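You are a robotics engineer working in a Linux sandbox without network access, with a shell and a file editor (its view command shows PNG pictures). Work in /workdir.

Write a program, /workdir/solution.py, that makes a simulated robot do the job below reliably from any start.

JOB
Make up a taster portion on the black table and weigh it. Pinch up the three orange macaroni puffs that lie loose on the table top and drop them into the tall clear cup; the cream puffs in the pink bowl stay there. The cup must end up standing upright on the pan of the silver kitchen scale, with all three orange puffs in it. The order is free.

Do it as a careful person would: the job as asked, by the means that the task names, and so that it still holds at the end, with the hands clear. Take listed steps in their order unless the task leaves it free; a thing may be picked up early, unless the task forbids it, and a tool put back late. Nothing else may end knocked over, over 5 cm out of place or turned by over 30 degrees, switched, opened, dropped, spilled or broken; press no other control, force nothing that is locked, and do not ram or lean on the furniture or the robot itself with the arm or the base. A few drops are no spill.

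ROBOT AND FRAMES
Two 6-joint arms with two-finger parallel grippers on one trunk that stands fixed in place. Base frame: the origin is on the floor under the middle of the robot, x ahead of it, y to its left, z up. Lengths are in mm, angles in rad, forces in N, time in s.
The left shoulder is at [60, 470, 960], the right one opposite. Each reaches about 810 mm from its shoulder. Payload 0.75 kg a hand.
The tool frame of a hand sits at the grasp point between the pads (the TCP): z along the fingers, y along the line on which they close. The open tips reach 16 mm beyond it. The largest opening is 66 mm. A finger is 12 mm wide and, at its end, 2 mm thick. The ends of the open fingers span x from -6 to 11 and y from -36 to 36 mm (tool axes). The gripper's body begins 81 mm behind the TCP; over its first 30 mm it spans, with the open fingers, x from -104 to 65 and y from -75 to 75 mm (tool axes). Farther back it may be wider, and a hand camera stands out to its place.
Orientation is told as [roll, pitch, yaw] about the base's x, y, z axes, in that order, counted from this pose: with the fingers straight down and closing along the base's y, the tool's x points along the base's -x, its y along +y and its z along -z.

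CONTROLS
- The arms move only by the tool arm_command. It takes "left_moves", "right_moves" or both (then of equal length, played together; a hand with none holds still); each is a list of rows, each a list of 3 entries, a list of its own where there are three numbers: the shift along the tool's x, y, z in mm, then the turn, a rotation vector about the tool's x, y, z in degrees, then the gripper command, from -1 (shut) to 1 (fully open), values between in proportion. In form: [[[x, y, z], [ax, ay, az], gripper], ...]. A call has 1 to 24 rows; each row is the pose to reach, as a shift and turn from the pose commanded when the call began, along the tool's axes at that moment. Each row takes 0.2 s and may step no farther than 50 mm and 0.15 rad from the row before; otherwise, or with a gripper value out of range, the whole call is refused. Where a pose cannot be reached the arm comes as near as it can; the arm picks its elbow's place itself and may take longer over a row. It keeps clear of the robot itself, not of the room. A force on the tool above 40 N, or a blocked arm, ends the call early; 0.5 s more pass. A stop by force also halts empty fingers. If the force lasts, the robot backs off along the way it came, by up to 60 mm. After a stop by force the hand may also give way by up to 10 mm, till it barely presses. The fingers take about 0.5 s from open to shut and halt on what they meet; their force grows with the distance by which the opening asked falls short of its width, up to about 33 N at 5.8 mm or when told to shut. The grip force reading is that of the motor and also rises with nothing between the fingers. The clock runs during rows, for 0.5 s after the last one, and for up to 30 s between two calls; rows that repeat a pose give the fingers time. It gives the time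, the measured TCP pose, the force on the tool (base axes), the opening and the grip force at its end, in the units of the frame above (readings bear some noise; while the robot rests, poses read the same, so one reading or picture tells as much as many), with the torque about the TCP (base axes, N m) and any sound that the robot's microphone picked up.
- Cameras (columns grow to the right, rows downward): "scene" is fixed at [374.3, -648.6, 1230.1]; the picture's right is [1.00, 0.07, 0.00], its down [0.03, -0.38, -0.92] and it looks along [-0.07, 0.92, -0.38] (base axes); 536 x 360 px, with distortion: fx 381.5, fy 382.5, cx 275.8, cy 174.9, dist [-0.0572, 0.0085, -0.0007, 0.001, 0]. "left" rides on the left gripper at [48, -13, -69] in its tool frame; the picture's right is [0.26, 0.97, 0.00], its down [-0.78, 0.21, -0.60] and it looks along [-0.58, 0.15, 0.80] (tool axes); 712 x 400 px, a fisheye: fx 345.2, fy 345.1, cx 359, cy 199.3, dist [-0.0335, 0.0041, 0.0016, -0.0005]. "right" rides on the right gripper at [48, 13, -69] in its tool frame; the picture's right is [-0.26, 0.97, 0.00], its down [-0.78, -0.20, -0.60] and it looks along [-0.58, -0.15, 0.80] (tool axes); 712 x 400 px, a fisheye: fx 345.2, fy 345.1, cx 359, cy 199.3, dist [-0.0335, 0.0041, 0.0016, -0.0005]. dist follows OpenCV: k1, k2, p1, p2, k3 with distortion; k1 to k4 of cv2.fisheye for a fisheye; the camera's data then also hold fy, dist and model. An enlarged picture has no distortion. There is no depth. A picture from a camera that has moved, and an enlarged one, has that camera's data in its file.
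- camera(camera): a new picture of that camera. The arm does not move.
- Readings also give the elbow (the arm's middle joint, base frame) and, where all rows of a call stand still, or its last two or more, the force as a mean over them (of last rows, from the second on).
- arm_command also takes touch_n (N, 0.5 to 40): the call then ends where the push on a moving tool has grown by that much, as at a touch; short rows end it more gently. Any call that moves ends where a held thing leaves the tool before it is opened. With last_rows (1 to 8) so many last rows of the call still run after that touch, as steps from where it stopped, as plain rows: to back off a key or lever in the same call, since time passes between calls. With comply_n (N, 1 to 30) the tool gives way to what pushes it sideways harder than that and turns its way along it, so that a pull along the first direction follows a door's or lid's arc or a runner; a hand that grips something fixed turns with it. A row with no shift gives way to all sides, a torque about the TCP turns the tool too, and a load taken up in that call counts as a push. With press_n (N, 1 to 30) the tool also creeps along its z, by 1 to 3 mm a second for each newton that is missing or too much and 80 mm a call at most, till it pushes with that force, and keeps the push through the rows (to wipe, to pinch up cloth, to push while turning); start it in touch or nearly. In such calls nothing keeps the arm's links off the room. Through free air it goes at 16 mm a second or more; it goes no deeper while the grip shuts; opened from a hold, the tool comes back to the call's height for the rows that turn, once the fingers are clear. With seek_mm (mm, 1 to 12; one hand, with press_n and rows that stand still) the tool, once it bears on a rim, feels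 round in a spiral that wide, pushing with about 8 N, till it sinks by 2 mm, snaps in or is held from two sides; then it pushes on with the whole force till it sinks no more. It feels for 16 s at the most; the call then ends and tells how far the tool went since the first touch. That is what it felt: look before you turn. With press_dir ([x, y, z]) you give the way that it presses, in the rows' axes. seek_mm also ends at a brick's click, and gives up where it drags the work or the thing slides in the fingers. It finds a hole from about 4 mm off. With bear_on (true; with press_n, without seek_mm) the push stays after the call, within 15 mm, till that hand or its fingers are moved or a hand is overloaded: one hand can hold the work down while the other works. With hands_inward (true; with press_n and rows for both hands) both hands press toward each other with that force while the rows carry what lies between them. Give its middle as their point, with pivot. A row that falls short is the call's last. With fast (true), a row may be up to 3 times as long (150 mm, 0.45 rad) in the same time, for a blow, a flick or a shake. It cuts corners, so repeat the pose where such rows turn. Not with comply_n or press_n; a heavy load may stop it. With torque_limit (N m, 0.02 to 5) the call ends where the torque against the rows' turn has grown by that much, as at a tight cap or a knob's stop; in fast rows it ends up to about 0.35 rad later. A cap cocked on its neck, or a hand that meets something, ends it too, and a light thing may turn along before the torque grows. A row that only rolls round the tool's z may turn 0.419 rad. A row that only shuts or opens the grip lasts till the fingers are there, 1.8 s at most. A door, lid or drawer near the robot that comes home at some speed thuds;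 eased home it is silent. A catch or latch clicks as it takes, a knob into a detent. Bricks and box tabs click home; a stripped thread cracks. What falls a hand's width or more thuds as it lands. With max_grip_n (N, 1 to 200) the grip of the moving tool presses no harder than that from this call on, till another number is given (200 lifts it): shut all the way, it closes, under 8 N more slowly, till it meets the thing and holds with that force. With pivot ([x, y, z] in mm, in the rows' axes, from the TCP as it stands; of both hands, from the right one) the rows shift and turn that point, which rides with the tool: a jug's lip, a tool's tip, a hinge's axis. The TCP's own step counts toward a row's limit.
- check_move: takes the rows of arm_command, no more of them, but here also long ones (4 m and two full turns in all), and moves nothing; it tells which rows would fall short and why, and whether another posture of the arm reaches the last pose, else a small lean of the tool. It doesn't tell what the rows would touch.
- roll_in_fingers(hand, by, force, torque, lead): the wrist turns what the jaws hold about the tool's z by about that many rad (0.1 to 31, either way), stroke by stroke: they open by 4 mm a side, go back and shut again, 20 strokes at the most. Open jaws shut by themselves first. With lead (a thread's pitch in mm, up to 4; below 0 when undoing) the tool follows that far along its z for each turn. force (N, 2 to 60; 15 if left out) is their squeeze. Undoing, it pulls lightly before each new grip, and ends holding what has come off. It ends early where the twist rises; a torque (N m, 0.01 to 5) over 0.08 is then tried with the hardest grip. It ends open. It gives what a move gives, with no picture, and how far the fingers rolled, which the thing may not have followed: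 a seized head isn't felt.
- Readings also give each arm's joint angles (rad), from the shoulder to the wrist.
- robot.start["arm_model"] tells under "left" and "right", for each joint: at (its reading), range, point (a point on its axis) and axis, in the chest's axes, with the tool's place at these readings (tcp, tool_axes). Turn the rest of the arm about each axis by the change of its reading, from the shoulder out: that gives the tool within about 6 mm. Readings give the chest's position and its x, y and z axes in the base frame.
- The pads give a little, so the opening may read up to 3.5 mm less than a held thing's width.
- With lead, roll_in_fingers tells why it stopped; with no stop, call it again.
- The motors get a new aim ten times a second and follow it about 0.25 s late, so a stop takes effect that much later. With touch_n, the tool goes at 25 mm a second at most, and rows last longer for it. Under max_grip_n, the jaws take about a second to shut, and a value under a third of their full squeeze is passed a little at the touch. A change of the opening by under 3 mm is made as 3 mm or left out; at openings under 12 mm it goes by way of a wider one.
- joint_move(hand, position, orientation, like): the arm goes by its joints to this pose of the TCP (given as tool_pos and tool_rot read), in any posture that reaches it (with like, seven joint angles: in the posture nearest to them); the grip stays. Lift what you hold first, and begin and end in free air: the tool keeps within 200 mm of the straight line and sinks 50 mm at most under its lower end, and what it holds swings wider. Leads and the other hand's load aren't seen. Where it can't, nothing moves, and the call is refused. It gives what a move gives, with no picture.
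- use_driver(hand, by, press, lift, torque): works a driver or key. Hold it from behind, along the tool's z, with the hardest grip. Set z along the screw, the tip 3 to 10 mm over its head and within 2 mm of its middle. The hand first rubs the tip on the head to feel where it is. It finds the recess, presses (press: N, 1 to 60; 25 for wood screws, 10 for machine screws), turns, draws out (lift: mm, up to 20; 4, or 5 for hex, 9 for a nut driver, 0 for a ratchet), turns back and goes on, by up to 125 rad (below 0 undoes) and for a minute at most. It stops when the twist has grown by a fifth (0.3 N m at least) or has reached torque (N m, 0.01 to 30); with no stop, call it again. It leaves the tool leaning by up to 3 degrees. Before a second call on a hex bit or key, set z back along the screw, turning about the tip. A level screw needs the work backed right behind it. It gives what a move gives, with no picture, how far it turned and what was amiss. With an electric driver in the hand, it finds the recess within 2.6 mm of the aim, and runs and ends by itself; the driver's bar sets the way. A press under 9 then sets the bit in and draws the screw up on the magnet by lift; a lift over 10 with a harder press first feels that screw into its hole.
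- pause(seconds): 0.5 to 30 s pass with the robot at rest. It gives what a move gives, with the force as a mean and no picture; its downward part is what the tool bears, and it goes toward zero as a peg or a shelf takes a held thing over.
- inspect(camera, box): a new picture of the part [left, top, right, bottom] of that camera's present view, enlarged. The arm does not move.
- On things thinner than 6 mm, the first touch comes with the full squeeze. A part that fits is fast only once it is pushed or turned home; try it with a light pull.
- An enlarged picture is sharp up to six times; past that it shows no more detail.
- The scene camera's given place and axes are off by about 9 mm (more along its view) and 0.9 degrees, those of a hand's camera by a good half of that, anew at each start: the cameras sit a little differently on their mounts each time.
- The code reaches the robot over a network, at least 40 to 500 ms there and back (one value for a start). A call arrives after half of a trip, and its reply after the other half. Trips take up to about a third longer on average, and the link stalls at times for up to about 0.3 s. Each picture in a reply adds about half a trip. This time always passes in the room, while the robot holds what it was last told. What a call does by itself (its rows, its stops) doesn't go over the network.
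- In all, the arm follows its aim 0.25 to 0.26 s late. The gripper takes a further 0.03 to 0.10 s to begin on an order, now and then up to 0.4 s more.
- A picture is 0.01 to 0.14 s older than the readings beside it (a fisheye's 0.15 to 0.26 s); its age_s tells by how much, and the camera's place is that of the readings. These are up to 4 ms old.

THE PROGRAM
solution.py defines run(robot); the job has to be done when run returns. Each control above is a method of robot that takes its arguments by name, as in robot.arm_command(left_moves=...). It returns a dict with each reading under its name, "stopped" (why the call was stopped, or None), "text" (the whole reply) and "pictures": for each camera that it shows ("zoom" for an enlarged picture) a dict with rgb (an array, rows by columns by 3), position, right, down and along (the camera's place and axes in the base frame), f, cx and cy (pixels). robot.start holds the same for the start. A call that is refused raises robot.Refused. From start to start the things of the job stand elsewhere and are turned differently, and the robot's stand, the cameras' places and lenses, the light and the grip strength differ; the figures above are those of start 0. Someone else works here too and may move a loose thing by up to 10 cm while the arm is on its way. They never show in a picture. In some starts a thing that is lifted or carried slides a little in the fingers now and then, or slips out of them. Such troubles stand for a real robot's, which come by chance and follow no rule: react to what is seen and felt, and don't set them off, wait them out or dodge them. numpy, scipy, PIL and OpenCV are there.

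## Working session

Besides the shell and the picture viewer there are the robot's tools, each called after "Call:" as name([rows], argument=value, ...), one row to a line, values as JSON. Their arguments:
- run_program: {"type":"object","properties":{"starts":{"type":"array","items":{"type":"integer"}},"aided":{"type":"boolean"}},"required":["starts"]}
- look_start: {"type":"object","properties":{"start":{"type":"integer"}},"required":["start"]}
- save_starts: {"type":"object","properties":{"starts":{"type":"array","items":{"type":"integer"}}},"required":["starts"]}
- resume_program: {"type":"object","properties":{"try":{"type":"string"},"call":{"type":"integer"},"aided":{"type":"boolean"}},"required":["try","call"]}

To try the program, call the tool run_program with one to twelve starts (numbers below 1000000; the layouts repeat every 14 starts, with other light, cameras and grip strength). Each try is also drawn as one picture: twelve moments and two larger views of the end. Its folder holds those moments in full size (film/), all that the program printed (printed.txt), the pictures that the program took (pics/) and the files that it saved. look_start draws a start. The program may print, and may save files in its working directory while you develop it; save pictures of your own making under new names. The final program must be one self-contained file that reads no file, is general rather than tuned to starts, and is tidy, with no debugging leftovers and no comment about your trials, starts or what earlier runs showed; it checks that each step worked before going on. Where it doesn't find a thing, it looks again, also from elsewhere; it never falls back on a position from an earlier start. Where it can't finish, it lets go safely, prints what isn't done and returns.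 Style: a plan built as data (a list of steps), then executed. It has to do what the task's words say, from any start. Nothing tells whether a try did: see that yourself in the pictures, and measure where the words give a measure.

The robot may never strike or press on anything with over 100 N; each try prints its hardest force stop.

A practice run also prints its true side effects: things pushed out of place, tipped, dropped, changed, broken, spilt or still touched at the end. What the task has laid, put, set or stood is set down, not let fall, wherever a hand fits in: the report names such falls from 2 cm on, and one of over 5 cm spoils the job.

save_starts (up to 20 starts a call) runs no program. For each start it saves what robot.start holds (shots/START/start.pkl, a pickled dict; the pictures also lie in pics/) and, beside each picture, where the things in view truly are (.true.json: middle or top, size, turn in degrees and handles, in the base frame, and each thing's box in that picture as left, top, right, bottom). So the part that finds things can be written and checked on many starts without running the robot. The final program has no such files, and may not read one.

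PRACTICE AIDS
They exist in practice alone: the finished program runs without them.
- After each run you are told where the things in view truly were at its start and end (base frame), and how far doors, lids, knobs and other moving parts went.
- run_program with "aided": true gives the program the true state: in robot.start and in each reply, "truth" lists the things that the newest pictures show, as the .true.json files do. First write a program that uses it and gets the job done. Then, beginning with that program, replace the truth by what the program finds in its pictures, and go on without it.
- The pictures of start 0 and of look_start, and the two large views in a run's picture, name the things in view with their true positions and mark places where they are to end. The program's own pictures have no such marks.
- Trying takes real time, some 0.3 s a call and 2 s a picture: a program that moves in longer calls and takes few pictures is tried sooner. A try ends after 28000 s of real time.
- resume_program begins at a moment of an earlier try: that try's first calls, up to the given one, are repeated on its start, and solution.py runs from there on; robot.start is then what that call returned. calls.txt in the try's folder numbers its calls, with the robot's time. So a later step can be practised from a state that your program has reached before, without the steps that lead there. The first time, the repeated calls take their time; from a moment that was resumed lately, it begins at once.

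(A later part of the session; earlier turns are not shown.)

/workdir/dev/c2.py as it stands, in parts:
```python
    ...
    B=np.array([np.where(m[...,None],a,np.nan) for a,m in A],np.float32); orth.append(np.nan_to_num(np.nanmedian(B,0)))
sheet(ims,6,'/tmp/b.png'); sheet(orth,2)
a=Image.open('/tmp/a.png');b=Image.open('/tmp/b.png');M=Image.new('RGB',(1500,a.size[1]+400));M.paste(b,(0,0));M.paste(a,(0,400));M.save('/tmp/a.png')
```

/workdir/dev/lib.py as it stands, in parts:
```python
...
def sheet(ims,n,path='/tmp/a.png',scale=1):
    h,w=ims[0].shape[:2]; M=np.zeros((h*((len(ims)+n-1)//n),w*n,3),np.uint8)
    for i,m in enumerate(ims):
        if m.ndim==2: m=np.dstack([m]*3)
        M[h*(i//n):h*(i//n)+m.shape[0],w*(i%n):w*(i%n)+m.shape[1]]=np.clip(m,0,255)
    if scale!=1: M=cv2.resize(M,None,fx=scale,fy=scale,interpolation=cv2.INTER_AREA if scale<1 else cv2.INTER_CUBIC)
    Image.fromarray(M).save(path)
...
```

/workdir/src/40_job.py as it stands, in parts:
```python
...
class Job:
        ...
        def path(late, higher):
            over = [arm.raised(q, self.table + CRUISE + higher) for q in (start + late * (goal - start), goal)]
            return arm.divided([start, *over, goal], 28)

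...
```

Call:
run_program(starts=[100,101,102,103,104,105,106,107,108,109,110,111])

```text
start 100: the program ran to its end; ended at 318 s after 177 calls; force stops 0; side effects: none; picture: runs/017_start100/film.png
truly, at the start (base frame, mm): macaroni puff middle [302.0, -120.0, 728.0], turned 147.0 degrees; clear cup middle [598.0, 115.0, 795.0], turned -88.0 degrees; macaroni puff middle [336.0, -163.0, 728.0], turned 11.0 degrees; macaroni puff middle [447.0, -182.0, 728.0], turned -177.0 degrees; kitchen scale pan top [380.0, 98.0, 738.0], turned 0.0 degrees; kitchen scale middle [380.0, 80.0, 729.0], turned 0.0 degrees; kitchen scale tare button middle [435.0, -6.0, 739.0], slid to -0.0 (shut 0.0, open 2.0); clear tub middle [344.0, 258.0, 752.0], turned -89.0 degrees; zip bag middle [314.0, 252.0, 725.0]; zip bag middle [340.0, 258.0, 725.0]; fan rotor middle [577.0, -141.0, 825.0], turned to -0.0 degrees (shut 0.0, open 360.0); zip bag middle [294.0, 264.0, 724.0]; zip bag middle [295.0, 268.0, 726.0]; fan head middle [579.0, -143.0, 822.0], turned to 42.0 degrees (shut 0.0, open 60.0); zip bag middle [345.0, 270.0, 727.0]; zip bag middle [383.0, 273.0, 725.0]
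truly, at the end (base frame, mm): macaroni puff middle [398.0, 102.0, 749.0], turned 21.0 degrees; clear cup middle [384.0, 100.0, 813.0], turned -81.0 degrees; macaroni puff middle [379.0, 112.0, 749.0], turned 105.0 degrees; macaroni puff middle [381.0, 93.0, 749.0], turned 45.0 degrees; kitchen scale pan top [380.0, 98.0, 738.0], turned 0.0 degrees; clear tub middle [344.0, 258.0, 752.0], turned -89.0 degrees; zip bag middle [295.0, 268.0, 726.0]; zip bag middle [294.0, 264.0, 724.0]; zip bag middle [314.0, 252.0, 725.0]; zip bag middle [340.0, 258.0, 725.0]; zip bag middle [345.0, 270.0, 727.0]; zip bag middle [383.0, 273.0, 725.0]; zip bag middle [390.0, 275.0, 724.0]; macaroni puff middle [318.0, 389.0, 731.0], turned -70.0 degrees; macaroni puff middle [302.0, 397.0, 731.0], turned -65.0 degrees; macaroni puff middle [290.0, 408.0, 731.0], turned -28.0 degrees
truly, parts that move: kitchen scale tare button slides from 0 (shut) to 2 (open) mm: -0 at the start, -0 to -0 on the way, -0 at the end; fan rotor turns from 0 (shut) to 360 (open) degrees: -0 at the start, -0 to -0 on the way, -0 at the end; fan head turns from 0 (shut) to 60 (open) degrees: 42 at the start, 42 to 42 on the way, 42 at the end; box front flap turns from 0 (shut) to 170 (open) degrees: -0 at the start, -0 to -0 on the way, -0 at the end; box back flap turns from 0 (shut) to 170 (open) degrees: -0 at the start, -0 to -0 on the way, -0 at the end; fan switch slides from 0 (shut) to 14 (open) mm: 0 at the start, 0 to 0 on the way, 0 at the end
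pinch the cup's rim: the cup is not where it was
Done: the cup stands on the pan with the three orange puffs in it.

start 101: the program ran to its end; ended at 279 s after 173 calls; force stops 0; side effects: none; picture: runs/017_start101/film.png
truly, at the start (base frame, mm): macaroni puff middle [369.0, -108.0, 728.0], turned -148.0 degrees; clear cup middle [575.0, 89.0, 795.0], turned -3.0 degrees; macaroni puff middle [444.0, -123.0, 728.0], turned 100.0 degrees; macaroni puff middle [361.0, -9.0, 728.0], turned 142.0 degrees; kitchen scale pan top [380.0, 148.0, 738.0], turned 0.0 degrees; kitchen scale middle [380.0, 130.0, 729.0], turned 0.0 degrees; clear tub middle [344.0, 308.0, 752.0], turned -89.0 degrees; zip bag middle [314.0, 302.0, 725.0]; zip bag middle [340.0, 308.0, 725.0]; kitchen scale tare button middle [435.0, 44.0, 739.0], slid to -0.0 (shut 0.0, open 2.0); zip bag middle [295.0, 318.0, 726.0]; zip bag middle [294.0, 314.0, 724.0]; zip bag middle [345.0, 320.0, 727.0]; fan rotor middle [577.0, -91.0, 825.0], turned to -0.0 degrees (shut 0.0, open 360.0); box front flap middle [612.0, 401.0, 927.0], turned to -0.0 degrees (shut 0.0, open 170.0); fan head middle [579.0, -93.0, 822.0], turned to 42.0 degrees (shut 0.0, open 60.0)
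truly, at the end (base frame, mm): macaroni puff middle [384.0, 134.0, 750.0], turned -141.0 degrees; clear cup middle [380.0, 145.0, 813.0], turned -1.0 degrees; macaroni puff middle [371.0, 156.0, 749.0], turned -118.0 degrees; macaroni puff middle [391.0, 157.0, 750.0], turned 64.0 degrees; kitchen scale pan top [380.0, 148.0, 738.0], turned 0.0 degrees; clear tub middle [344.0, 308.0, 752.0], turned -89.0 degrees; zip bag middle [295.0, 318.0, 726.0]; zip bag middle [314.0, 302.0, 725.0]; zip bag middle [294.0, 314.0, 724.0]; zip bag middle [340.0, 308.0, 725.0]; zip bag middle [345.0, 320.0, 727.0]; zip bag middle [382.0, 323.0, 725.0]; zip bag middle [390.0, 325.0, 724.0]; kitchen scale middle [380.0, 130.0, 729.0], turned 0.0 degrees; macaroni puff middle [318.0, 439.0, 731.0], turned -70.0 degrees; macaroni puff middle [302.0, 447.0, 731.0], turned -65.0 degrees
truly, parts that move: kitchen scale tare button slides from 0 (shut) to 2 (open) mm: -0 at the start, -0 to -0 on the way, -0 at the end; fan rotor turns from 0 (shut) to 360 (open) degrees: -0 at the start, -0 to -0 on the way, -0 at the end; box front flap turns from 0 (shut) to 170 (open) degrees: -0 at the start, -0 to -0 on the way, -0 at the end; fan head turns from 0 (shut) to 60 (open) degrees: 42 at the start, 42 to 42 on the way, 42 at the end; fan switch slides from 0 (shut) to 14 (open) mm: 0 at the start, 0 to 0 on the way, 0 at the end
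stand the cup on the pan: the cup is not where it was
Done: the cup stands on the pan with the three orange puffs in it.

start 102: the program ran to its end; ended at 250 s after 144 calls; force stops 0; side effects: none; picture: runs/017_start102/film.png
truly, at the start (base frame, mm): macaroni puff middle [355.0, -144.0, 728.0], turned 93.0 degrees; clear cup middle [587.0, 158.0, 795.0], turned -12.0 degrees; macaroni puff middle [307.0, -17.0, 728.0], turned -160.0 degrees; macaroni puff middle [498.0, 54.0, 728.0], turned 86.0 degrees; kitchen scale pan top [380.0, 148.0, 738.0], turned 0.0 degrees; clear tub middle [344.0, 308.0, 752.0], turned -89.0 degrees; box front flap middle [612.0, 401.0, 927.0], turned to -0.0 degrees (shut 0.0, open 170.0); kitchen scale middle [380.0, 130.0, 729.0], turned 0.0 degrees; zip bag middle [340.0, 308.0, 725.0]; zip bag middle [345.0, 320.0, 727.0]; zip bag middle [314.0, 302.0, 725.0]; zip bag middle [382.0, 323.0, 725.0]; zip bag middle [390.0, 325.0, 724.0]; glove pack middle [633.0, 403.0, 922.0], its own corners [[540.0, 447.0, 866.0], [569.0, 321.0, 866.0], [767.0, 367.0, 931.0], [737.0, 494.0, 931.0]], 84% lying open; zip bag middle [295.0, 318.0, 726.0]; zip bag middle [294.0, 314.0, 724.0]
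truly, at the end (base frame, mm): macaroni puff middle [391.0, 133.0, 749.0], turned -53.0 degrees; clear cup middle [381.0, 146.0, 813.0], turned -18.0 degrees; macaroni puff middle [378.0, 162.0, 749.0], turned 93.0 degrees; macaroni puff middle [371.0, 147.0, 749.0], turned 47.0 degrees; kitchen scale pan top [380.0, 148.0, 738.0], turned 0.0 degrees; clear tub middle [344.0, 308.0, 752.0], turned -89.0 degrees; zip bag middle [295.0, 318.0, 726.0]; zip bag middle [314.0, 302.0, 725.0]; zip bag middle [294.0, 314.0, 724.0]; zip bag middle [340.0, 308.0, 725.0]; zip bag middle [345.0, 320.0, 727.0]; zip bag middle [382.0, 323.0, 725.0]; zip bag middle [390.0, 325.0, 724.0]; kitchen scale middle [380.0, 130.0, 729.0], turned 0.0 degrees; macaroni puff middle [318.0, 439.0, 731.0], turned -70.0 degrees; macaroni puff middle [302.0, 447.0, 731.0], turned -65.0 degrees
truly, parts that move: box front flap turns from 0 (shut) to 170 (open) degrees: -0 at the start, -0 to -0 on the way, -0 at the end; kitchen scale tare button slides from 0 (shut) to 2 (open) mm: -0 at the start, -0 to -0 on the way, -0 at the end; fan rotor turns from 0 (shut) to 360 (open) degrees: -0 at the start, -0 to -0 on the way, -0 at the end; fan head turns from 0 (shut) to 60 (open) degrees: 42 at the start, 42 to 42 on the way, 42 at the end; fan switch slides from 0 (shut) to 14 (open) mm: 0 at the start, 0 to 0 on the way, 0 at the end; box back flap turns from 0 (shut) to 170 (open) degrees: -0 at the start, -0 to -0 on the way, -0 at the end
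Done: the cup stands on the pan with the three orange puffs in it.

start 103: the program ran to its end; ended at 306 s after 178 calls; force stops 0; side effects: none; picture: runs/017_start103/film.png
truly, at the start (base frame, mm): macaroni puff middle [456.0, -38.0, 728.0], turned -139.0 degrees; clear cup middle [573.0, 118.0, 795.0], turned 132.0 degrees; macaroni puff middle [365.0, -16.0, 728.0], turned -7.0 degrees; macaroni puff middle [407.0, -108.0, 728.0], turned -87.0 degrees; kitchen scale pan top [380.0, 148.0, 738.0], turned 0.0 degrees; clear tub middle [344.0, 308.0, 752.0], turned -89.0 degrees; kitchen scale middle [380.0, 130.0, 729.0], turned 0.0 degrees; fan rotor middle [577.0, -91.0, 825.0], turned to -0.0 degrees (shut 0.0, open 360.0); zip bag middle [314.0, 302.0, 725.0]; fan head middle [579.0, -93.0, 822.0], turned to 42.0 degrees (shut 0.0, open 60.0); zip bag middle [340.0, 308.0, 725.0]; zip bag middle [295.0, 318.0, 726.0]; zip bag middle [294.0, 314.0, 724.0]; zip bag middle [345.0, 320.0, 727.0]; kitchen scale tare button middle [435.0, 44.0, 739.0], slid to -0.0 (shut 0.0, open 2.0); zip bag middle [382.0, 323.0, 725.0]
truly, at the end (base frame, mm): macaroni puff middle [395.0, 156.0, 749.0], turned 28.0 degrees; clear cup middle [382.0, 149.0, 813.0], turned 136.0 degrees; macaroni puff middle [369.0, 147.0, 749.0], turned 172.0 degrees; macaroni puff middle [377.0, 163.0, 749.0], turned -15.0 degrees; kitchen scale pan top [380.0, 148.0, 738.0], turned 0.0 degrees; clear tub middle [344.0, 308.0, 752.0], turned -89.0 degrees; zip bag middle [295.0, 318.0, 726.0]; zip bag middle [314.0, 302.0, 725.0]; zip bag middle [294.0, 314.0, 724.0]; zip bag middle [340.0, 308.0, 725.0]; zip bag middle [345.0, 320.0, 727.0];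 zip bag middle [382.0, 323.0, 725.0]; zip bag middle [390.0, 325.0, 724.0]; kitchen scale middle [380.0, 130.0, 729.0], turned 0.0 degrees; macaroni puff middle [318.0, 439.0, 731.0], turned -70.0 degrees; macaroni puff middle [302.0, 447.0, 731.0], turned -65.0 degrees
truly, parts that move: fan rotor turns from 0 (shut) to 360 (open) degrees: -0 at the start, -0 to -0 on the way, -0 at the end; fan head turns from 0 (shut) to 60 (open) degrees: 42 at the start, 42 to 42 on the way, 42 at the end; kitchen scale tare button slides from 0 (shut) to 2 (open) mm: -0 at the start, -0 to -0 on the way, -0 at the end; box front flap turns from 0 (shut) to 170 (open) degrees: -0 at the start, -0 to -0 on the way, -0 at the end; fan switch slides from 0 (shut) to 14 (open) mm: 0 at the start, 0 to 0 on the way, 0 at the end; box back flap turns from 0 (shut) to 170 (open) degrees: -0 at the start, -0 to -0 on the way, -0 at the end
pinch the cup's rim: the cup is not where it was
Done: the cup stands on the pan with the three orange puffs in it.

start 104: the program ran to its end; ended at 208 s after 139 calls; force stops 0; side effects: none; picture: runs/017_start104/film.png
truly, at the start (base frame, mm): macaroni puff middle [335.0, -168.0, 728.0], turned 9.0 degrees; clear cup middle [528.0, 55.0, 795.0], turned 0.0 degrees; macaroni puff middle [289.0, -124.0, 728.0], turned 8.0 degrees; macaroni puff middle [323.0, -70.0, 728.0], turned 157.0 degrees; kitchen scale pan top [380.0, 98.0, 738.0], turned 0.0 degrees; kitchen scale middle [380.0, 80.0, 729.0], turned 0.0 degrees; clear tub middle [345.0, 258.0, 752.0], turned -89.0 degrees; kitchen scale tare button middle [435.0, -6.0, 739.0], slid to -0.0 (shut 0.0, open 2.0); zip bag middle [314.0, 252.0,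 725.0]; zip bag middle [340.0, 258.0, 725.0]; zip bag middle [294.0, 264.0, 724.0]; zip bag middle [295.0, 268.0, 726.0]; zip bag middle [345.0, 269.0, 727.0]; zip bag middle [383.0, 273.0, 725.0]; fan rotor middle [577.0, -141.0, 825.0], turned to -0.0 degrees (shut 0.0, open 360.0); zip bag middle [390.0, 275.0, 724.0]
truly, at the end (base frame, mm): macaroni puff middle [385.0, 92.0, 749.0], turned 99.0 degrees; clear cup middle [382.0, 96.0, 813.0], turned 8.0 degrees; macaroni puff middle [390.0, 108.0, 749.0], turned 99.0 degrees; macaroni puff middle [369.0, 103.0, 749.0], turned 125.0 degrees; kitchen scale pan top [380.0, 98.0, 738.0], turned 0.0 degrees; clear tub middle [345.0, 258.0, 752.0], turned -89.0 degrees; zip bag middle [295.0, 268.0, 726.0]; zip bag middle [294.0, 264.0, 724.0]; zip bag middle [314.0, 252.0, 725.0]; zip bag middle [340.0, 258.0, 725.0]; zip bag middle [345.0, 269.0, 727.0]; zip bag middle [383.0, 273.0, 725.0]; zip bag middle [390.0, 275.0, 724.0]; macaroni puff middle [318.0, 389.0, 731.0], turned -70.0 degrees; macaroni puff middle [302.0, 397.0, 731.0], turned -65.0 degrees; macaroni puff middle [290.0, 408.0, 731.0], turned -28.0 degrees
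truly, parts that move: kitchen scale tare button slides from 0 (shut) to 2 (open) mm: -0 at the start, -0 to -0 on the way, -0 at the end; fan rotor turns from 0 (shut) to 360 (open) degrees: -0 at the start, -0 to -0 on the way, -0 at the end; box front flap turns from 0 (shut) to 170 (open) degrees: -0 at the start, -0 to -0 on the way, -0 at the end; fan head turns from 0 (shut) to 60 (open) degrees: 42 at the start, 42 to 42 on the way, 42 at the end; box back flap turns from 0 (shut) to 170 (open) degrees: -0 at the start, -0 to -0 on the way, -0 at the end; fan switch slides from 0 (shut) to 14 (open) mm: 0 at the start, 0 to 0 on the way, 0 at the end
Done: the cup stands on the pan with the three orange puffs in it.

start 105: the program ran to its end; ended at 210 s after 140 calls; force stops 0; side effects: none; picture: runs/017_start105/film.png
truly, at the start (base frame, mm): macaroni puff middle [412.0, -122.0, 728.0], turned 83.0 degrees; clear cup middle [546.0, 87.0, 795.0], turned 79.0 degrees; macaroni puff middle [380.0, -192.0, 728.0], turned 176.0 degrees; macaroni puff middle [387.0, -58.0, 728.0], turned -15.0 degrees; kitchen scale pan top [380.0, 98.0, 738.0], turned 0.0 degrees; fan rotor middle [577.0, -141.0, 825.0], turned to -0.0 degrees (shut 0.0, open 360.0); fan head middle [579.0, -143.0, 822.0], turned to 42.0 degrees (shut 0.0, open 60.0); kitchen scale middle [380.0, 80.0, 729.0], turned 0.0 degrees; clear tub middle [345.0, 258.0, 752.0], turned -89.0 degrees; zip bag middle [340.0, 258.0, 725.0]; zip bag middle [314.0, 252.0, 725.0]; kitchen scale tare button middle [435.0, -6.0, 739.0], slid to -0.0 (shut 0.0, open 2.0); zip bag middle [345.0, 270.0, 727.0]; zip bag middle [295.0, 268.0, 726.0]; zip bag middle [294.0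, 264.0, 724.0]; zip bag middle [383.0, 273.0, 725.0]
truly, at the end (base frame, mm): macaroni puff middle [368.0, 105.0, 749.0], turned -1.0 degrees; clear cup middle [379.0, 95.0, 813.0], turned 71.0 degrees; macaroni puff middle [372.0, 85.0, 749.0], turned 73.0 degrees; macaroni puff middle [387.0, 97.0, 749.0], turned -125.0 degrees; kitchen scale pan top [380.0, 98.0, 738.0], turned 0.0 degrees; clear tub middle [345.0, 258.0, 752.0], turned -89.0 degrees; zip bag middle [295.0, 268.0, 726.0]; zip bag middle [294.0, 264.0, 724.0]; zip bag middle [314.0, 252.0, 725.0]; zip bag middle [340.0, 258.0, 725.0]; zip bag middle [345.0, 270.0, 727.0]; zip bag middle [383.0, 273.0, 725.0]; zip bag middle [390.0, 275.0, 724.0]; macaroni puff middle [318.0, 389.0, 731.0], turned -70.0 degrees; macaroni puff middle [302.0, 397.0, 731.0], turned -65.0 degrees; macaroni puff middle [290.0, 408.0, 731.0], turned -28.0 degrees
truly, parts that move: fan rotor turns from 0 (shut) to 360 (open) degrees: -0 at the start, -0 to -0 on the way, -0 at the end; fan head turns from 0 (shut) to 60 (open) degrees: 42 at the start, 42 to 42 on the way, 42 at the end; kitchen scale tare button slides from 0 (shut) to 2 (open) mm: -0 at the start, -0 to -0 on the way, -0 at the end; box front flap turns from 0 (shut) to 170 (open) degrees: -0 at the start, -0 to -0 on the way, -0 at the end; fan switch slides from 0 (shut) to 14 (open) mm: 0 at the start, 0 to 0 on the way, 0 at the end
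Done: the cup stands on the pan with the three orange puffs in it.

start 106: the program ran to its end; ended at 246 s after 139 calls; force stops 0; side effects: none; picture: runs/017_start106/film.png
truly, at the start (base frame, mm): macaroni puff middle [326.0, -129.0, 728.0], turned 140.0 degrees; clear cup middle [637.0, 70.0, 795.0], turned 12.0 degrees; macaroni puff middle [283.0, -22.0, 728.0], turned -70.0 degrees; macaroni puff middle [444.0, -40.0, 728.0], turned -83.0 degrees; kitchen scale pan top [380.0, 148.0, 738.0], turned 0.0 degrees; kitchen scale middle [380.0, 130.0, 729.0], turned 0.0 degrees; clear tub middle [345.0, 308.0, 752.0], turned -89.0 degrees; kitchen scale tare button middle [435.0, 44.0, 739.0], slid to -0.0 (shut 0.0, open 2.0); zip bag middle [314.0, 302.0, 725.0]; zip bag middle [340.0, 308.0, 725.0]; zip bag middle [294.0, 314.0, 724.0]; zip bag middle [295.0, 318.0, 726.0]; zip bag middle [345.0, 319.0, 727.0]; zip bag middle [383.0, 323.0, 725.0]; zip bag middle [390.0, 325.0, 724.0]; box front flap middle [612.0, 401.0, 927.0], turned to -0.0 degrees (shut 0.0, open 170.0)
truly, at the end (base frame, mm): macaroni puff middle [378.0, 137.0, 749.0], turned -165.0 degrees; clear cup middle [385.0, 147.0, 813.0], turned 34.0 degrees; macaroni puff middle [373.0, 156.0, 749.0], turned -5.0 degrees; macaroni puff middle [388.0, 157.0, 749.0], turned 165.0 degrees; kitchen scale pan top [380.0, 148.0, 738.0], turned 0.0 degrees; clear tub middle [345.0, 308.0, 752.0], turned -89.0 degrees; zip bag middle [295.0, 318.0, 726.0]; zip bag middle [314.0, 302.0, 725.0]; zip bag middle [294.0, 314.0, 724.0]; zip bag middle [340.0, 308.0, 725.0]; zip bag middle [345.0, 319.0, 727.0]; zip bag middle [383.0, 323.0, 725.0]; zip bag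 middle [390.0, 325.0, 724.0]; kitchen scale middle [380.0, 130.0, 729.0], turned 0.0 degrees; macaroni puff middle [318.0, 439.0, 731.0], turned -70.0 degrees; macaroni puff middle [302.0, 447.0, 731.0], turned -65.0 degrees
truly, parts that move: kitchen scale tare button slides from 0 (shut) to 2 (open) mm: -0 at the start, -0 to -0 on the way, -0 at the end; box front flap turns from 0 (shut) to 170 (open) degrees: -0 at the start, -0 to -0 on the way, -0 at the end; fan rotor turns from 0 (shut) to 360 (open) degrees: -0 at the start, -0 to -0 on the way, -0 at the end; fan head turns from 0 (shut) to 60 (open) degrees: 42 at the start, 42 to 42 on the way, 42 at the end; box back flap turns from 0 (shut) to 170 (open) degrees: -0 at the start, -0 to -0 on the way, -0 at the end; fan switch slides from 0 (shut) to 14 (open) mm: 0 at the start, 0 to 0 on the way, 0 at the end
Done: the cup stands on the pan with the three orange puffs in it.

start 107: the program ran to its end; ended at 231 s after 135 calls; force stops 0; side effects: none; picture: runs/017_start107/film.png
truly, at the start (base frame, mm): macaroni puff middle [459.0, -101.0, 728.0], turned -59.0 degrees; clear cup middle [598.0, 115.0, 795.0], turned -176.0 degrees; macaroni puff middle [384.0, -111.0, 728.0], turned 49.0 degrees; macaroni puff middle [433.0, -2.0, 728.0], turned -116.0 degrees; kitchen scale pan top [430.0, 148.0, 738.0], turned 0.0 degrees; kitchen scale middle [430.0, 130.0, 729.0], turned 0.0 degrees; clear tub middle [395.0, 308.0, 752.0], turned -89.0 degrees; fan rotor middle [627.0, -91.0, 825.0], turned to -0.0 degrees (shut 0.0, open 360.0); zip bag middle [364.0, 302.0, 725.0]; fan head middle [629.0, -93.0, 822.0], turned to 42.0 degrees (shut 0.0, open 60.0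); zip bag middle [345.0, 318.0, 726.0]; zip bag middle [344.0, 314.0, 724.0]; zip bag middle [390.0, 308.0, 725.0]; zip bag middle [395.0, 319.0, 727.0]; kitchen scale tare button middle [485.0, 44.0, 739.0], slid to -0.0 (shut 0.0, open 2.0); zip bag middle [433.0, 323.0, 725.0]
truly, at the end (base frame, mm): macaroni puff middle [446.0, 147.0, 750.0], turned -100.0 degrees; clear cup middle [430.0, 144.0, 813.0], turned -174.0 degrees; macaroni puff middle [433.0, 159.0, 750.0], turned -65.0 degrees; macaroni puff middle [418.0, 143.0, 749.0], turned 68.0 degrees; kitchen scale pan top [430.0, 148.0, 738.0], turned 0.0 degrees; clear tub middle [395.0, 308.0, 752.0], turned -89.0 degrees; zip bag middle [345.0, 318.0, 726.0]; zip bag middle [344.0, 314.0, 724.0]; zip bag middle [364.0, 302.0, 725.0]; zip bag middle [390.0, 308.0, 725.0]; zip bag middle [395.0, 319.0, 727.0]; zip bag middle [433.0, 323.0, 725.0]; zip bag middle [440.0, 325.0, 724.0]; macaroni puff middle [368.0, 439.0, 731.0], turned -70.0 degrees; macaroni puff middle [352.0, 447.0, 731.0], turned -65.0 degrees; macaroni puff middle [340.0, 458.0, 731.0], turned -28.0 degrees
truly, parts that move: fan rotor turns from 0 (shut) to 360 (open) degrees: -0 at the start, -0 to -0 on the way, -0 at the end; fan head turns from 0 (shut) to 60 (open) degrees: 42 at the start, 42 to 42 on the way, 42 at the end; kitchen scale tare button slides from 0 (shut) to 2 (open) mm: -0 at the start, -0 to -0 on the way, -0 at the end; box front flap turns from 0 (shut) to 170 (open) degrees: -0 at the start, -0 to -0 on the way, -0 at the end; box back flap turns from 0 (shut) to 170 (open) degrees: -0 at the start, -0 to -0 on the way, -0 at the end; fan switch slides from 0 (shut) to 14 (open) mm: 0 at the start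, 0 to 0 on the way, 0 at the end
Done: the cup stands on the pan with the three orange puffs in it.

start 108: the program ran to its end; ended at 231 s after 131 calls; force stops 0; side effects: none; picture: runs/017_start108/film.png
truly, at the start (base frame, mm): macaroni puff middle [301.0, -136.0, 728.0], turned 117.0 degrees; clear cup middle [541.0, 103.0, 795.0], turned -33.0 degrees; macaroni puff middle [418.0, -118.0, 728.0], turned 117.0 degrees; macaroni puff middle [440.0, -5.0, 728.0], turned 158.0 degrees; kitchen scale pan top [380.0, 148.0, 738.0], turned 0.0 degrees; clear tub middle [344.0, 308.0, 752.0], turned -89.0 degrees; kitchen scale middle [380.0, 130.0, 729.0], turned 0.0 degrees; box front flap middle [612.0, 401.0, 927.0], turned to -0.0 degrees (shut 0.0, open 170.0); zip bag middle [340.0, 308.0, 725.0]; zip bag middle [314.0, 302.0, 725.0]; zip bag middle [345.0, 320.0, 727.0]; zip bag middle [382.0, 323.0, 725.0]; zip bag middle [390.0, 325.0, 724.0]; zip bag middle [295.0, 318.0, 726.0]; zip bag middle [294.0, 314.0, 724.0]; glove pack middle [633.0, 403.0, 922.0], its own corners [[540.0, 447.0, 866.0], [569.0, 321.0, 866.0], [767.0, 367.0, 931.0], [737.0, 494.0, 931.0]], 84% lying open
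truly, at the end (base frame, mm): macaroni puff middle [390.0, 132.0, 749.0], turned -15.0 degrees; clear cup middle [382.0, 144.0, 813.0], turned -33.0 degrees; macaroni puff middle [389.0, 158.0, 750.0], turned 153.0 degrees; macaroni puff middle [377.0, 148.0, 749.0], turned 64.0 degrees; kitchen scale pan top [380.0, 148.0, 738.0], turned 0.0 degrees; clear tub middle [344.0, 308.0, 752.0], turned -89.0 degrees; zip bag middle [295.0, 318.0, 726.0]; zip bag middle [314.0, 302.0, 725.0]; zip bag middle [294.0, 314.0, 724.0]; zip bag middle [340.0, 308.0, 725.0]; zip bag middle [345.0, 320.0, 727.0]; zip bag middle [382.0, 323.0, 725.0]; zip bag middle [390.0, 325.0, 724.0]; kitchen scale middle [380.0, 130.0, 729.0], turned 0.0 degrees; macaroni puff middle [318.0, 439.0, 731.0], turned -70.0 degrees; macaroni puff middle [302.0, 447.0, 731.0], turned -65.0 degrees
truly, parts that move: box front flap turns from 0 (shut) to 170 (open) degrees: -0 at the start, -0 to -0 on the way, -0 at the end; kitchen scale tare button slides from 0 (shut) to 2 (open) mm: -0 at the start, -0 to -0 on the way, -0 at the end; fan rotor turns from 0 (shut) to 360 (open) degrees: -0 at the start, -0 to -0 on the way, -0 at the end; fan head turns from 0 (shut) to 60 (open) degrees: 42 at the start, 42 to 42 on the way, 42 at the end; fan switch slides from 0 (shut) to 14 (open) mm: 0 at the start, 0 to 0 on the way, 0 at the end; box back flap turns from 0 (shut) to 170 (open) degrees: -0 at the start, -0 to -0 on the way, -0 at the end
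Done: the cup stands on the pan with the three orange puffs in it.

start 109: the program ran to its end; ended at 376 s after 181 calls; force stops 0; side effects: none; picture: runs/017_start109/film.png
truly, at the start (base frame, mm): macaroni puff middle [449.0, -16.0, 728.0], turned 125.0 degrees; clear cup middle [536.0, 152.0, 795.0], turned -122.0 degrees; macaroni puff middle [294.0, -88.0, 728.0], turned -140.0 degrees; macaroni puff middle [501.0, 47.0, 728.0], turned -32.0 degrees; kitchen scale pan top [380.0, 148.0, 738.0], turned 0.0 degrees; kitchen scale tare button middle [435.0, 44.0, 739.0], slid to -0.0 (shut 0.0, open 2.0); fan rotor middle [577.0, -91.0, 825.0], turned to -0.0 degrees (shut 0.0, open 360.0); fan head middle [579.0, -93.0, 822.0], turned to 42.0 degrees (shut 0.0, open 60.0); kitchen scale middle [380.0, 130.0, 729.0], turned 0.0 degrees; clear tub middle [345.0, 308.0, 752.0], turned -89.0 degrees; zip bag middle [314.0, 302.0, 725.0]; zip bag middle [340.0, 308.0, 725.0]; zip bag middle [295.0, 318.0, 726.0]; zip bag middle [294.0, 314.0, 724.0]; box front flap middle [612.0, 401.0, 927.0], turned to -0.0 degrees (shut 0.0, open 170.0); zip bag middle [345.0, 319.0, 727.0]
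truly, at the end (base frame, mm): macaroni puff middle [394.0, 140.0, 749.0], turned 152.0 degrees; clear cup middle [381.0, 146.0, 813.0], turned -119.0 degrees; macaroni puff middle [378.0, 135.0, 750.0], turned -45.0 degrees; macaroni puff middle [390.0, 156.0, 749.0], turned 162.0 degrees; kitchen scale pan top [380.0, 148.0, 738.0], turned 0.0 degrees; clear tub middle [345.0, 308.0, 752.0], turned -89.0 degrees; zip bag middle [295.0, 318.0, 726.0]; zip bag middle [314.0, 302.0, 725.0]; zip bag middle [294.0, 314.0, 724.0]; zip bag middle [340.0, 308.0, 725.0]; zip bag middle [345.0, 319.0, 727.0]; zip bag middle [383.0, 323.0, 725.0]; zip bag middle [390.0, 325.0, 724.0]; kitchen scale middle [380.0, 130.0, 729.0], turned 0.0 degrees; macaroni puff middle [318.0, 439.0, 731.0], turned -70.0 degrees; macaroni puff middle [302.0, 447.0, 731.0], turned -65.0 degrees
truly, parts that move: kitchen scale tare button slides from 0 (shut) to 2 (open) mm: -0 at the start, -0 to -0 on the way, -0 at the end; fan rotor turns from 0 (shut) to 360 (open) degrees: -0 at the start, -0 to -0 on the way, -0 at the end; fan head turns from 0 (shut) to 60 (open) degrees: 42 at the start, 42 to 42 on the way, 42 at the end; box front flap turns from 0 (shut) to 170 (open) degrees: -0 at the start, -0 to -0 on the way, -0 at the end; fan switch slides from 0 (shut) to 14 (open) mm: 0 at the start, 0 to 0 on the way, 0 at the end
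pinch the cup's rim: the cup is not where it was
Done: the cup stands on the pan with the three orange puffs in it.

start 110: the program ran to its end; ended at 214 s after 139 calls; force stops 0; side effects: none; picture: runs/017_start110/film.png
truly, at the start (base frame, mm): macaroni puff middle [311.0, -83.0, 728.0], turned -65.0 degrees; clear cup middle [662.0, 149.0, 795.0], turned 136.0 degrees; macaroni puff middle [349.0, -91.0, 728.0], turned -179.0 degrees; macaroni puff middle [449.0, 7.0, 728.0], turned 166.0 degrees; kitchen scale pan top [380.0, 198.0, 738.0], turned 0.0 degrees; kitchen scale middle [380.0, 180.0, 729.0], turned 0.0 degrees; fan rotor middle [577.0, -41.0, 825.0], turned to -0.0 degrees (shut 0.0, open 360.0); fan head middle [579.0, -43.0, 822.0], turned to 42.0 degrees (shut 0.0, open 60.0); kitchen scale tare button middle [435.0, 94.0, 739.0], slid to -0.0 (shut 0.0, open 2.0); clear tub middle [345.0, 358.0, 752.0], turned -89.0 degrees; zip bag middle [314.0, 352.0, 725.0]; zip bag middle [340.0, 358.0, 725.0]; zip bag middle [294.0, 364.0, 724.0]; zip bag middle [295.0, 368.0, 726.0]; zip bag middle [345.0, 369.0, 727.0]
truly, at the end (base frame, mm): macaroni puff middle [393.0, 201.0, 749.0], turned -81.0 degrees; clear cup middle [378.0, 196.0, 813.0], turned 106.0 degrees; macaroni puff middle [367.0, 207.0, 749.0], turned 155.0 degrees; macaroni puff middle [379.0, 188.0, 750.0], turned 175.0 degrees; kitchen scale pan top [380.0, 198.0, 738.0], turned 0.0 degrees; clear tub middle [345.0, 358.0, 752.0], turned -89.0 degrees; zip bag middle [314.0, 352.0, 725.0]; zip bag middle [295.0, 368.0, 726.0]; zip bag middle [294.0, 364.0, 724.0]; zip bag middle [340.0, 358.0, 725.0]; zip bag middle [345.0, 369.0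, 727.0]; kitchen scale middle [380.0, 180.0, 729.0], turned 0.0 degrees; zip bag middle [383.0, 373.0, 725.0]; zip bag middle [390.0, 375.0, 724.0]; macaroni puff middle [318.0, 489.0, 731.0], turned -70.0 degrees; macaroni puff middle [302.0, 497.0, 731.0], turned -65.0 degrees
truly, parts that move: fan rotor turns from 0 (shut) to 360 (open) degrees: -0 at the start, -0 to -0 on the way, -0 at the end; fan head turns from 0 (shut) to 60 (open) degrees: 42 at the start, 42 to 42 on the way, 42 at the end; kitchen scale tare button slides from 0 (shut) to 2 (open) mm: -0 at the start, -0 to -0 on the way, -0 at the end; fan switch slides from 0 (shut) to 14 (open) mm: 0 at the start, 0 to 0 on the way, 0 at the end; box front flap turns from 0 (shut) to 170 (open) degrees: -0 at the start, -0 to -0 on the way, -0 at the end; box back flap turns from 0 (shut) to 170 (open) degrees: -0 at the start, -0 to -0 on the way, -0 at the end
Done: the cup stands on the pan with the three orange puffs in it.

start 111: the program ran to its end; ended at 238 s after 136 calls; force stops 0; side effects: none; picture: runs/017_start111/film.png
truly, at the start (base frame, mm): macaroni puff middle [357.0, -85.0, 728.0], turned -120.0 degrees; clear cup middle [559.0, 36.0, 795.0], turned 19.0 degrees; macaroni puff middle [308.0, -127.0, 728.0], turned 119.0 degrees; macaroni puff middle [329.0, -161.0, 728.0], turned 47.0 degrees; kitchen scale pan top [380.0, 98.0, 738.0], turned 0.0 degrees; kitchen scale middle [380.0, 80.0, 729.0], turned 0.0 degrees; fan rotor middle [577.0, -141.0, 825.0], turned to -0.0 degrees (shut 0.0, open 360.0); fan head middle [579.0, -143.0, 822.0], turned to 42.0 degrees (shut 0.0, open 60.0); clear tub middle [345.0, 258.0, 752.0], turned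 -89.0 degrees; zip bag middle [314.0, 251.0, 725.0]; zip bag middle [340.0, 258.0, 725.0]; kitchen scale tare button middle [435.0, -6.0, 739.0], slid to -0.0 (shut 0.0, open 2.0); zip bag middle [294.0, 264.0, 724.0]; zip bag middle [295.0, 268.0, 726.0]; zip bag middle [345.0, 270.0, 727.0]; zip bag middle [383.0, 273.0, 725.0]
truly, at the end (base frame, mm): macaroni puff middle [369.0, 107.0, 749.0], turned 16.0 degrees; clear cup middle [382.0, 101.0, 813.0], turned 17.0 degrees; macaroni puff middle [397.0, 108.0, 749.0], turned 28.0 degrees; macaroni puff middle [395.0, 91.0, 750.0], turned 74.0 degrees; kitchen scale pan top [380.0, 98.0, 738.0], turned 0.0 degrees; clear tub middle [345.0, 258.0, 752.0], turned -89.0 degrees; zip bag middle [295.0, 268.0, 726.0]; zip bag middle [294.0, 264.0, 724.0]; zip bag middle [314.0, 251.0, 725.0]; zip bag middle [340.0, 258.0, 725.0]; zip bag middle [345.0, 270.0, 727.0]; zip bag middle [383.0, 273.0, 725.0]; zip bag middle [390.0, 275.0, 724.0]; macaroni puff middle [318.0, 389.0, 731.0], turned -70.0 degrees; macaroni puff middle [302.0, 397.0, 731.0], turned -65.0 degrees; macaroni puff middle [290.0, 408.0, 731.0], turned -28.0 degrees
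truly, parts that move: fan rotor turns from 0 (shut) to 360 (open) degrees: -0 at the start, -0 to -0 on the way, -0 at the end; fan head turns from 0 (shut) to 60 (open) degrees: 42 at the start, 42 to 42 on the way, 42 at the end; kitchen scale tare button slides from 0 (shut) to 2 (open) mm: -0 at the start, -0 to -0 on the way, -0 at the end; box front flap turns from 0 (shut) to 170 (open) degrees: -0 at the start, -0 to -0 on the way, -0 at the end; box back flap turns from 0 (shut) to 170 (open) degrees: -0 at the start, -0 to -0 on the way, -0 at the end; fan switch slides from 0 (shut) to 14 (open) mm: 0 at the start, 0 to 0 on the way, 0 at the end
Done: the cup stands on the pan with the three orange puffs in it.
```

```bash
cd /workdir && ls runs/017_start101 runs/017_start101/film | head -40; ls runs/017_start101/pics | head -70 | tr '\n' ' '; sed -n 36,48p runs/017_start100/calls.txt | cut -c1-160; echo; sed -n 60,90p runs/017_start101/calls.txt | cut -c1-160
```

```text
runs/017_start101:
calls.txt
film
film.png
pics
printed.txt
solution.py

runs/017_start101/film:
00_0s.png
01_20s.png
02_41s.png
03_60s.png
04_89s.png
05_106s.png
06_118s.png
07_143s.png
08_174s.png
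09_206s.png
10_245s.png
11_279s.png
000_left.json 000_left.png 000_right.json 000_right.png 000_scene.json 000_scene.png 006_left.json 006_left.png 008_left.json 008_left.png 011_left.json 011_left.png 013_left.json 013_left.png 016_left.json 016_left.png 018_left.json 018_left.png 021_left.json 021_left.png 023_left.json 023_left.png 027_right.json 027_right.png 030_right.json 030_right.png 032_right.json 032_right.png 035_right.json 035_right.png 037_right.json 037_right.png 040_right.json 040_right.png 043_right.json 043_right.png 045_right.json 045_right.png 051_left.json 051_left.png 054_left.json 054_left.png 059_left.json 059_left.png 060_right.json 060_right.png 062_left.json 062_left.png 063_right.json 063_right.png 066_left.json 066_left.png 067_right.json 067_right.png 069_left.json 069_left.png 070_right.json 070_right.png 073_left.json 073_left.png 074_right.json 074_right.png 076_left.json 076_left.png 077_right.json 077_right.png 080_left.json 080_left.png 081_right.json 081_right.png 36 68.8 s camera
37 71.7 s arm_command
38 89.7 s arm_command
39 94.2 s arm_command
40 94.4 s camera
41 98.9 s arm_command
42 103.3 s arm_command
43 103.5 s camera
44 106.9 s arm_command
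45 107.1 s camera
46 111.5 s arm_command
47 111.7 s camera
48 115.4 s arm_command

60 109.1 s arm_command
61 109.1 s camera
62 109.2 s camera
63 111.9 s arm_command
64 112.0 s camera
65 112.1 s camera
66 112.2 s camera
67 112.3 s camera
68 114.3 s arm_command
69 114.3 s camera
70 114.4 s camera
71 116.4 s arm_command
72 117.3 s arm_command
73 118.3 s arm_command
74 120.5 s arm_command
75 120.5 s camera
76 120.6 s camera
77 123.8 s arm_command
78 127.8 s arm_command
79 127.8 s camera
80 131.1 s arm_command
81 131.1 s camera
82 135.4 s arm_command
83 135.4 s camera
84 138.8 s arm_command
85 138.9 s camera
86 142.9 s arm_command
87 143.0 s camera
88 146.4 s arm_command
89 146.5 s camera
90 151.9 s arm_command
```

```bash
cd /workdir/dev && cat > d21.py <<'EOF'
from lib import *
import os
def im(p): 
    a=np.array(Image.open(p).convert('RGB')); return a
ims=[]
for s in (100,103,109):
    fs=sorted(glob.glob(f'/workdir/runs/017_start{s}/film/*.png'))
    for f in (fs[0],fs[3],fs[4],fs[5]):
        a=im(f); h,w=a.shape[:2]; a=cv2.resize(a[int(h*.25):int(h*.85),int(w*.4):],(480,324)); cv2.putText(a,f'{s} '+os.path.basename(f),(5,18),0,0.6,(255,255,0),2); ims.append(a)
sheet(ims,4,scale=0.9)
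d='/workdir/runs/017_start101/pics/'
fs=[f for f in sorted(glob.glob(d+'*.png')) if 80<=int(os.path.basename(f)[:3])<=92]
print([os.path.basename(f) for f in fs])
ims=[]
for f in fs:
    a=im(f).copy(); cv2.putText(a,os.path.basename(f),(5,18),0,0.6,(255,255,0),2); ims.append(a)
sheet(ims,2,'/tmp/b.png')
EOF
python3 d21.py
```

```text
['080_left.png', '081_right.png', '082_left.png', '083_right.png', '085_left.png', '086_right.png', '092_left.png']
```

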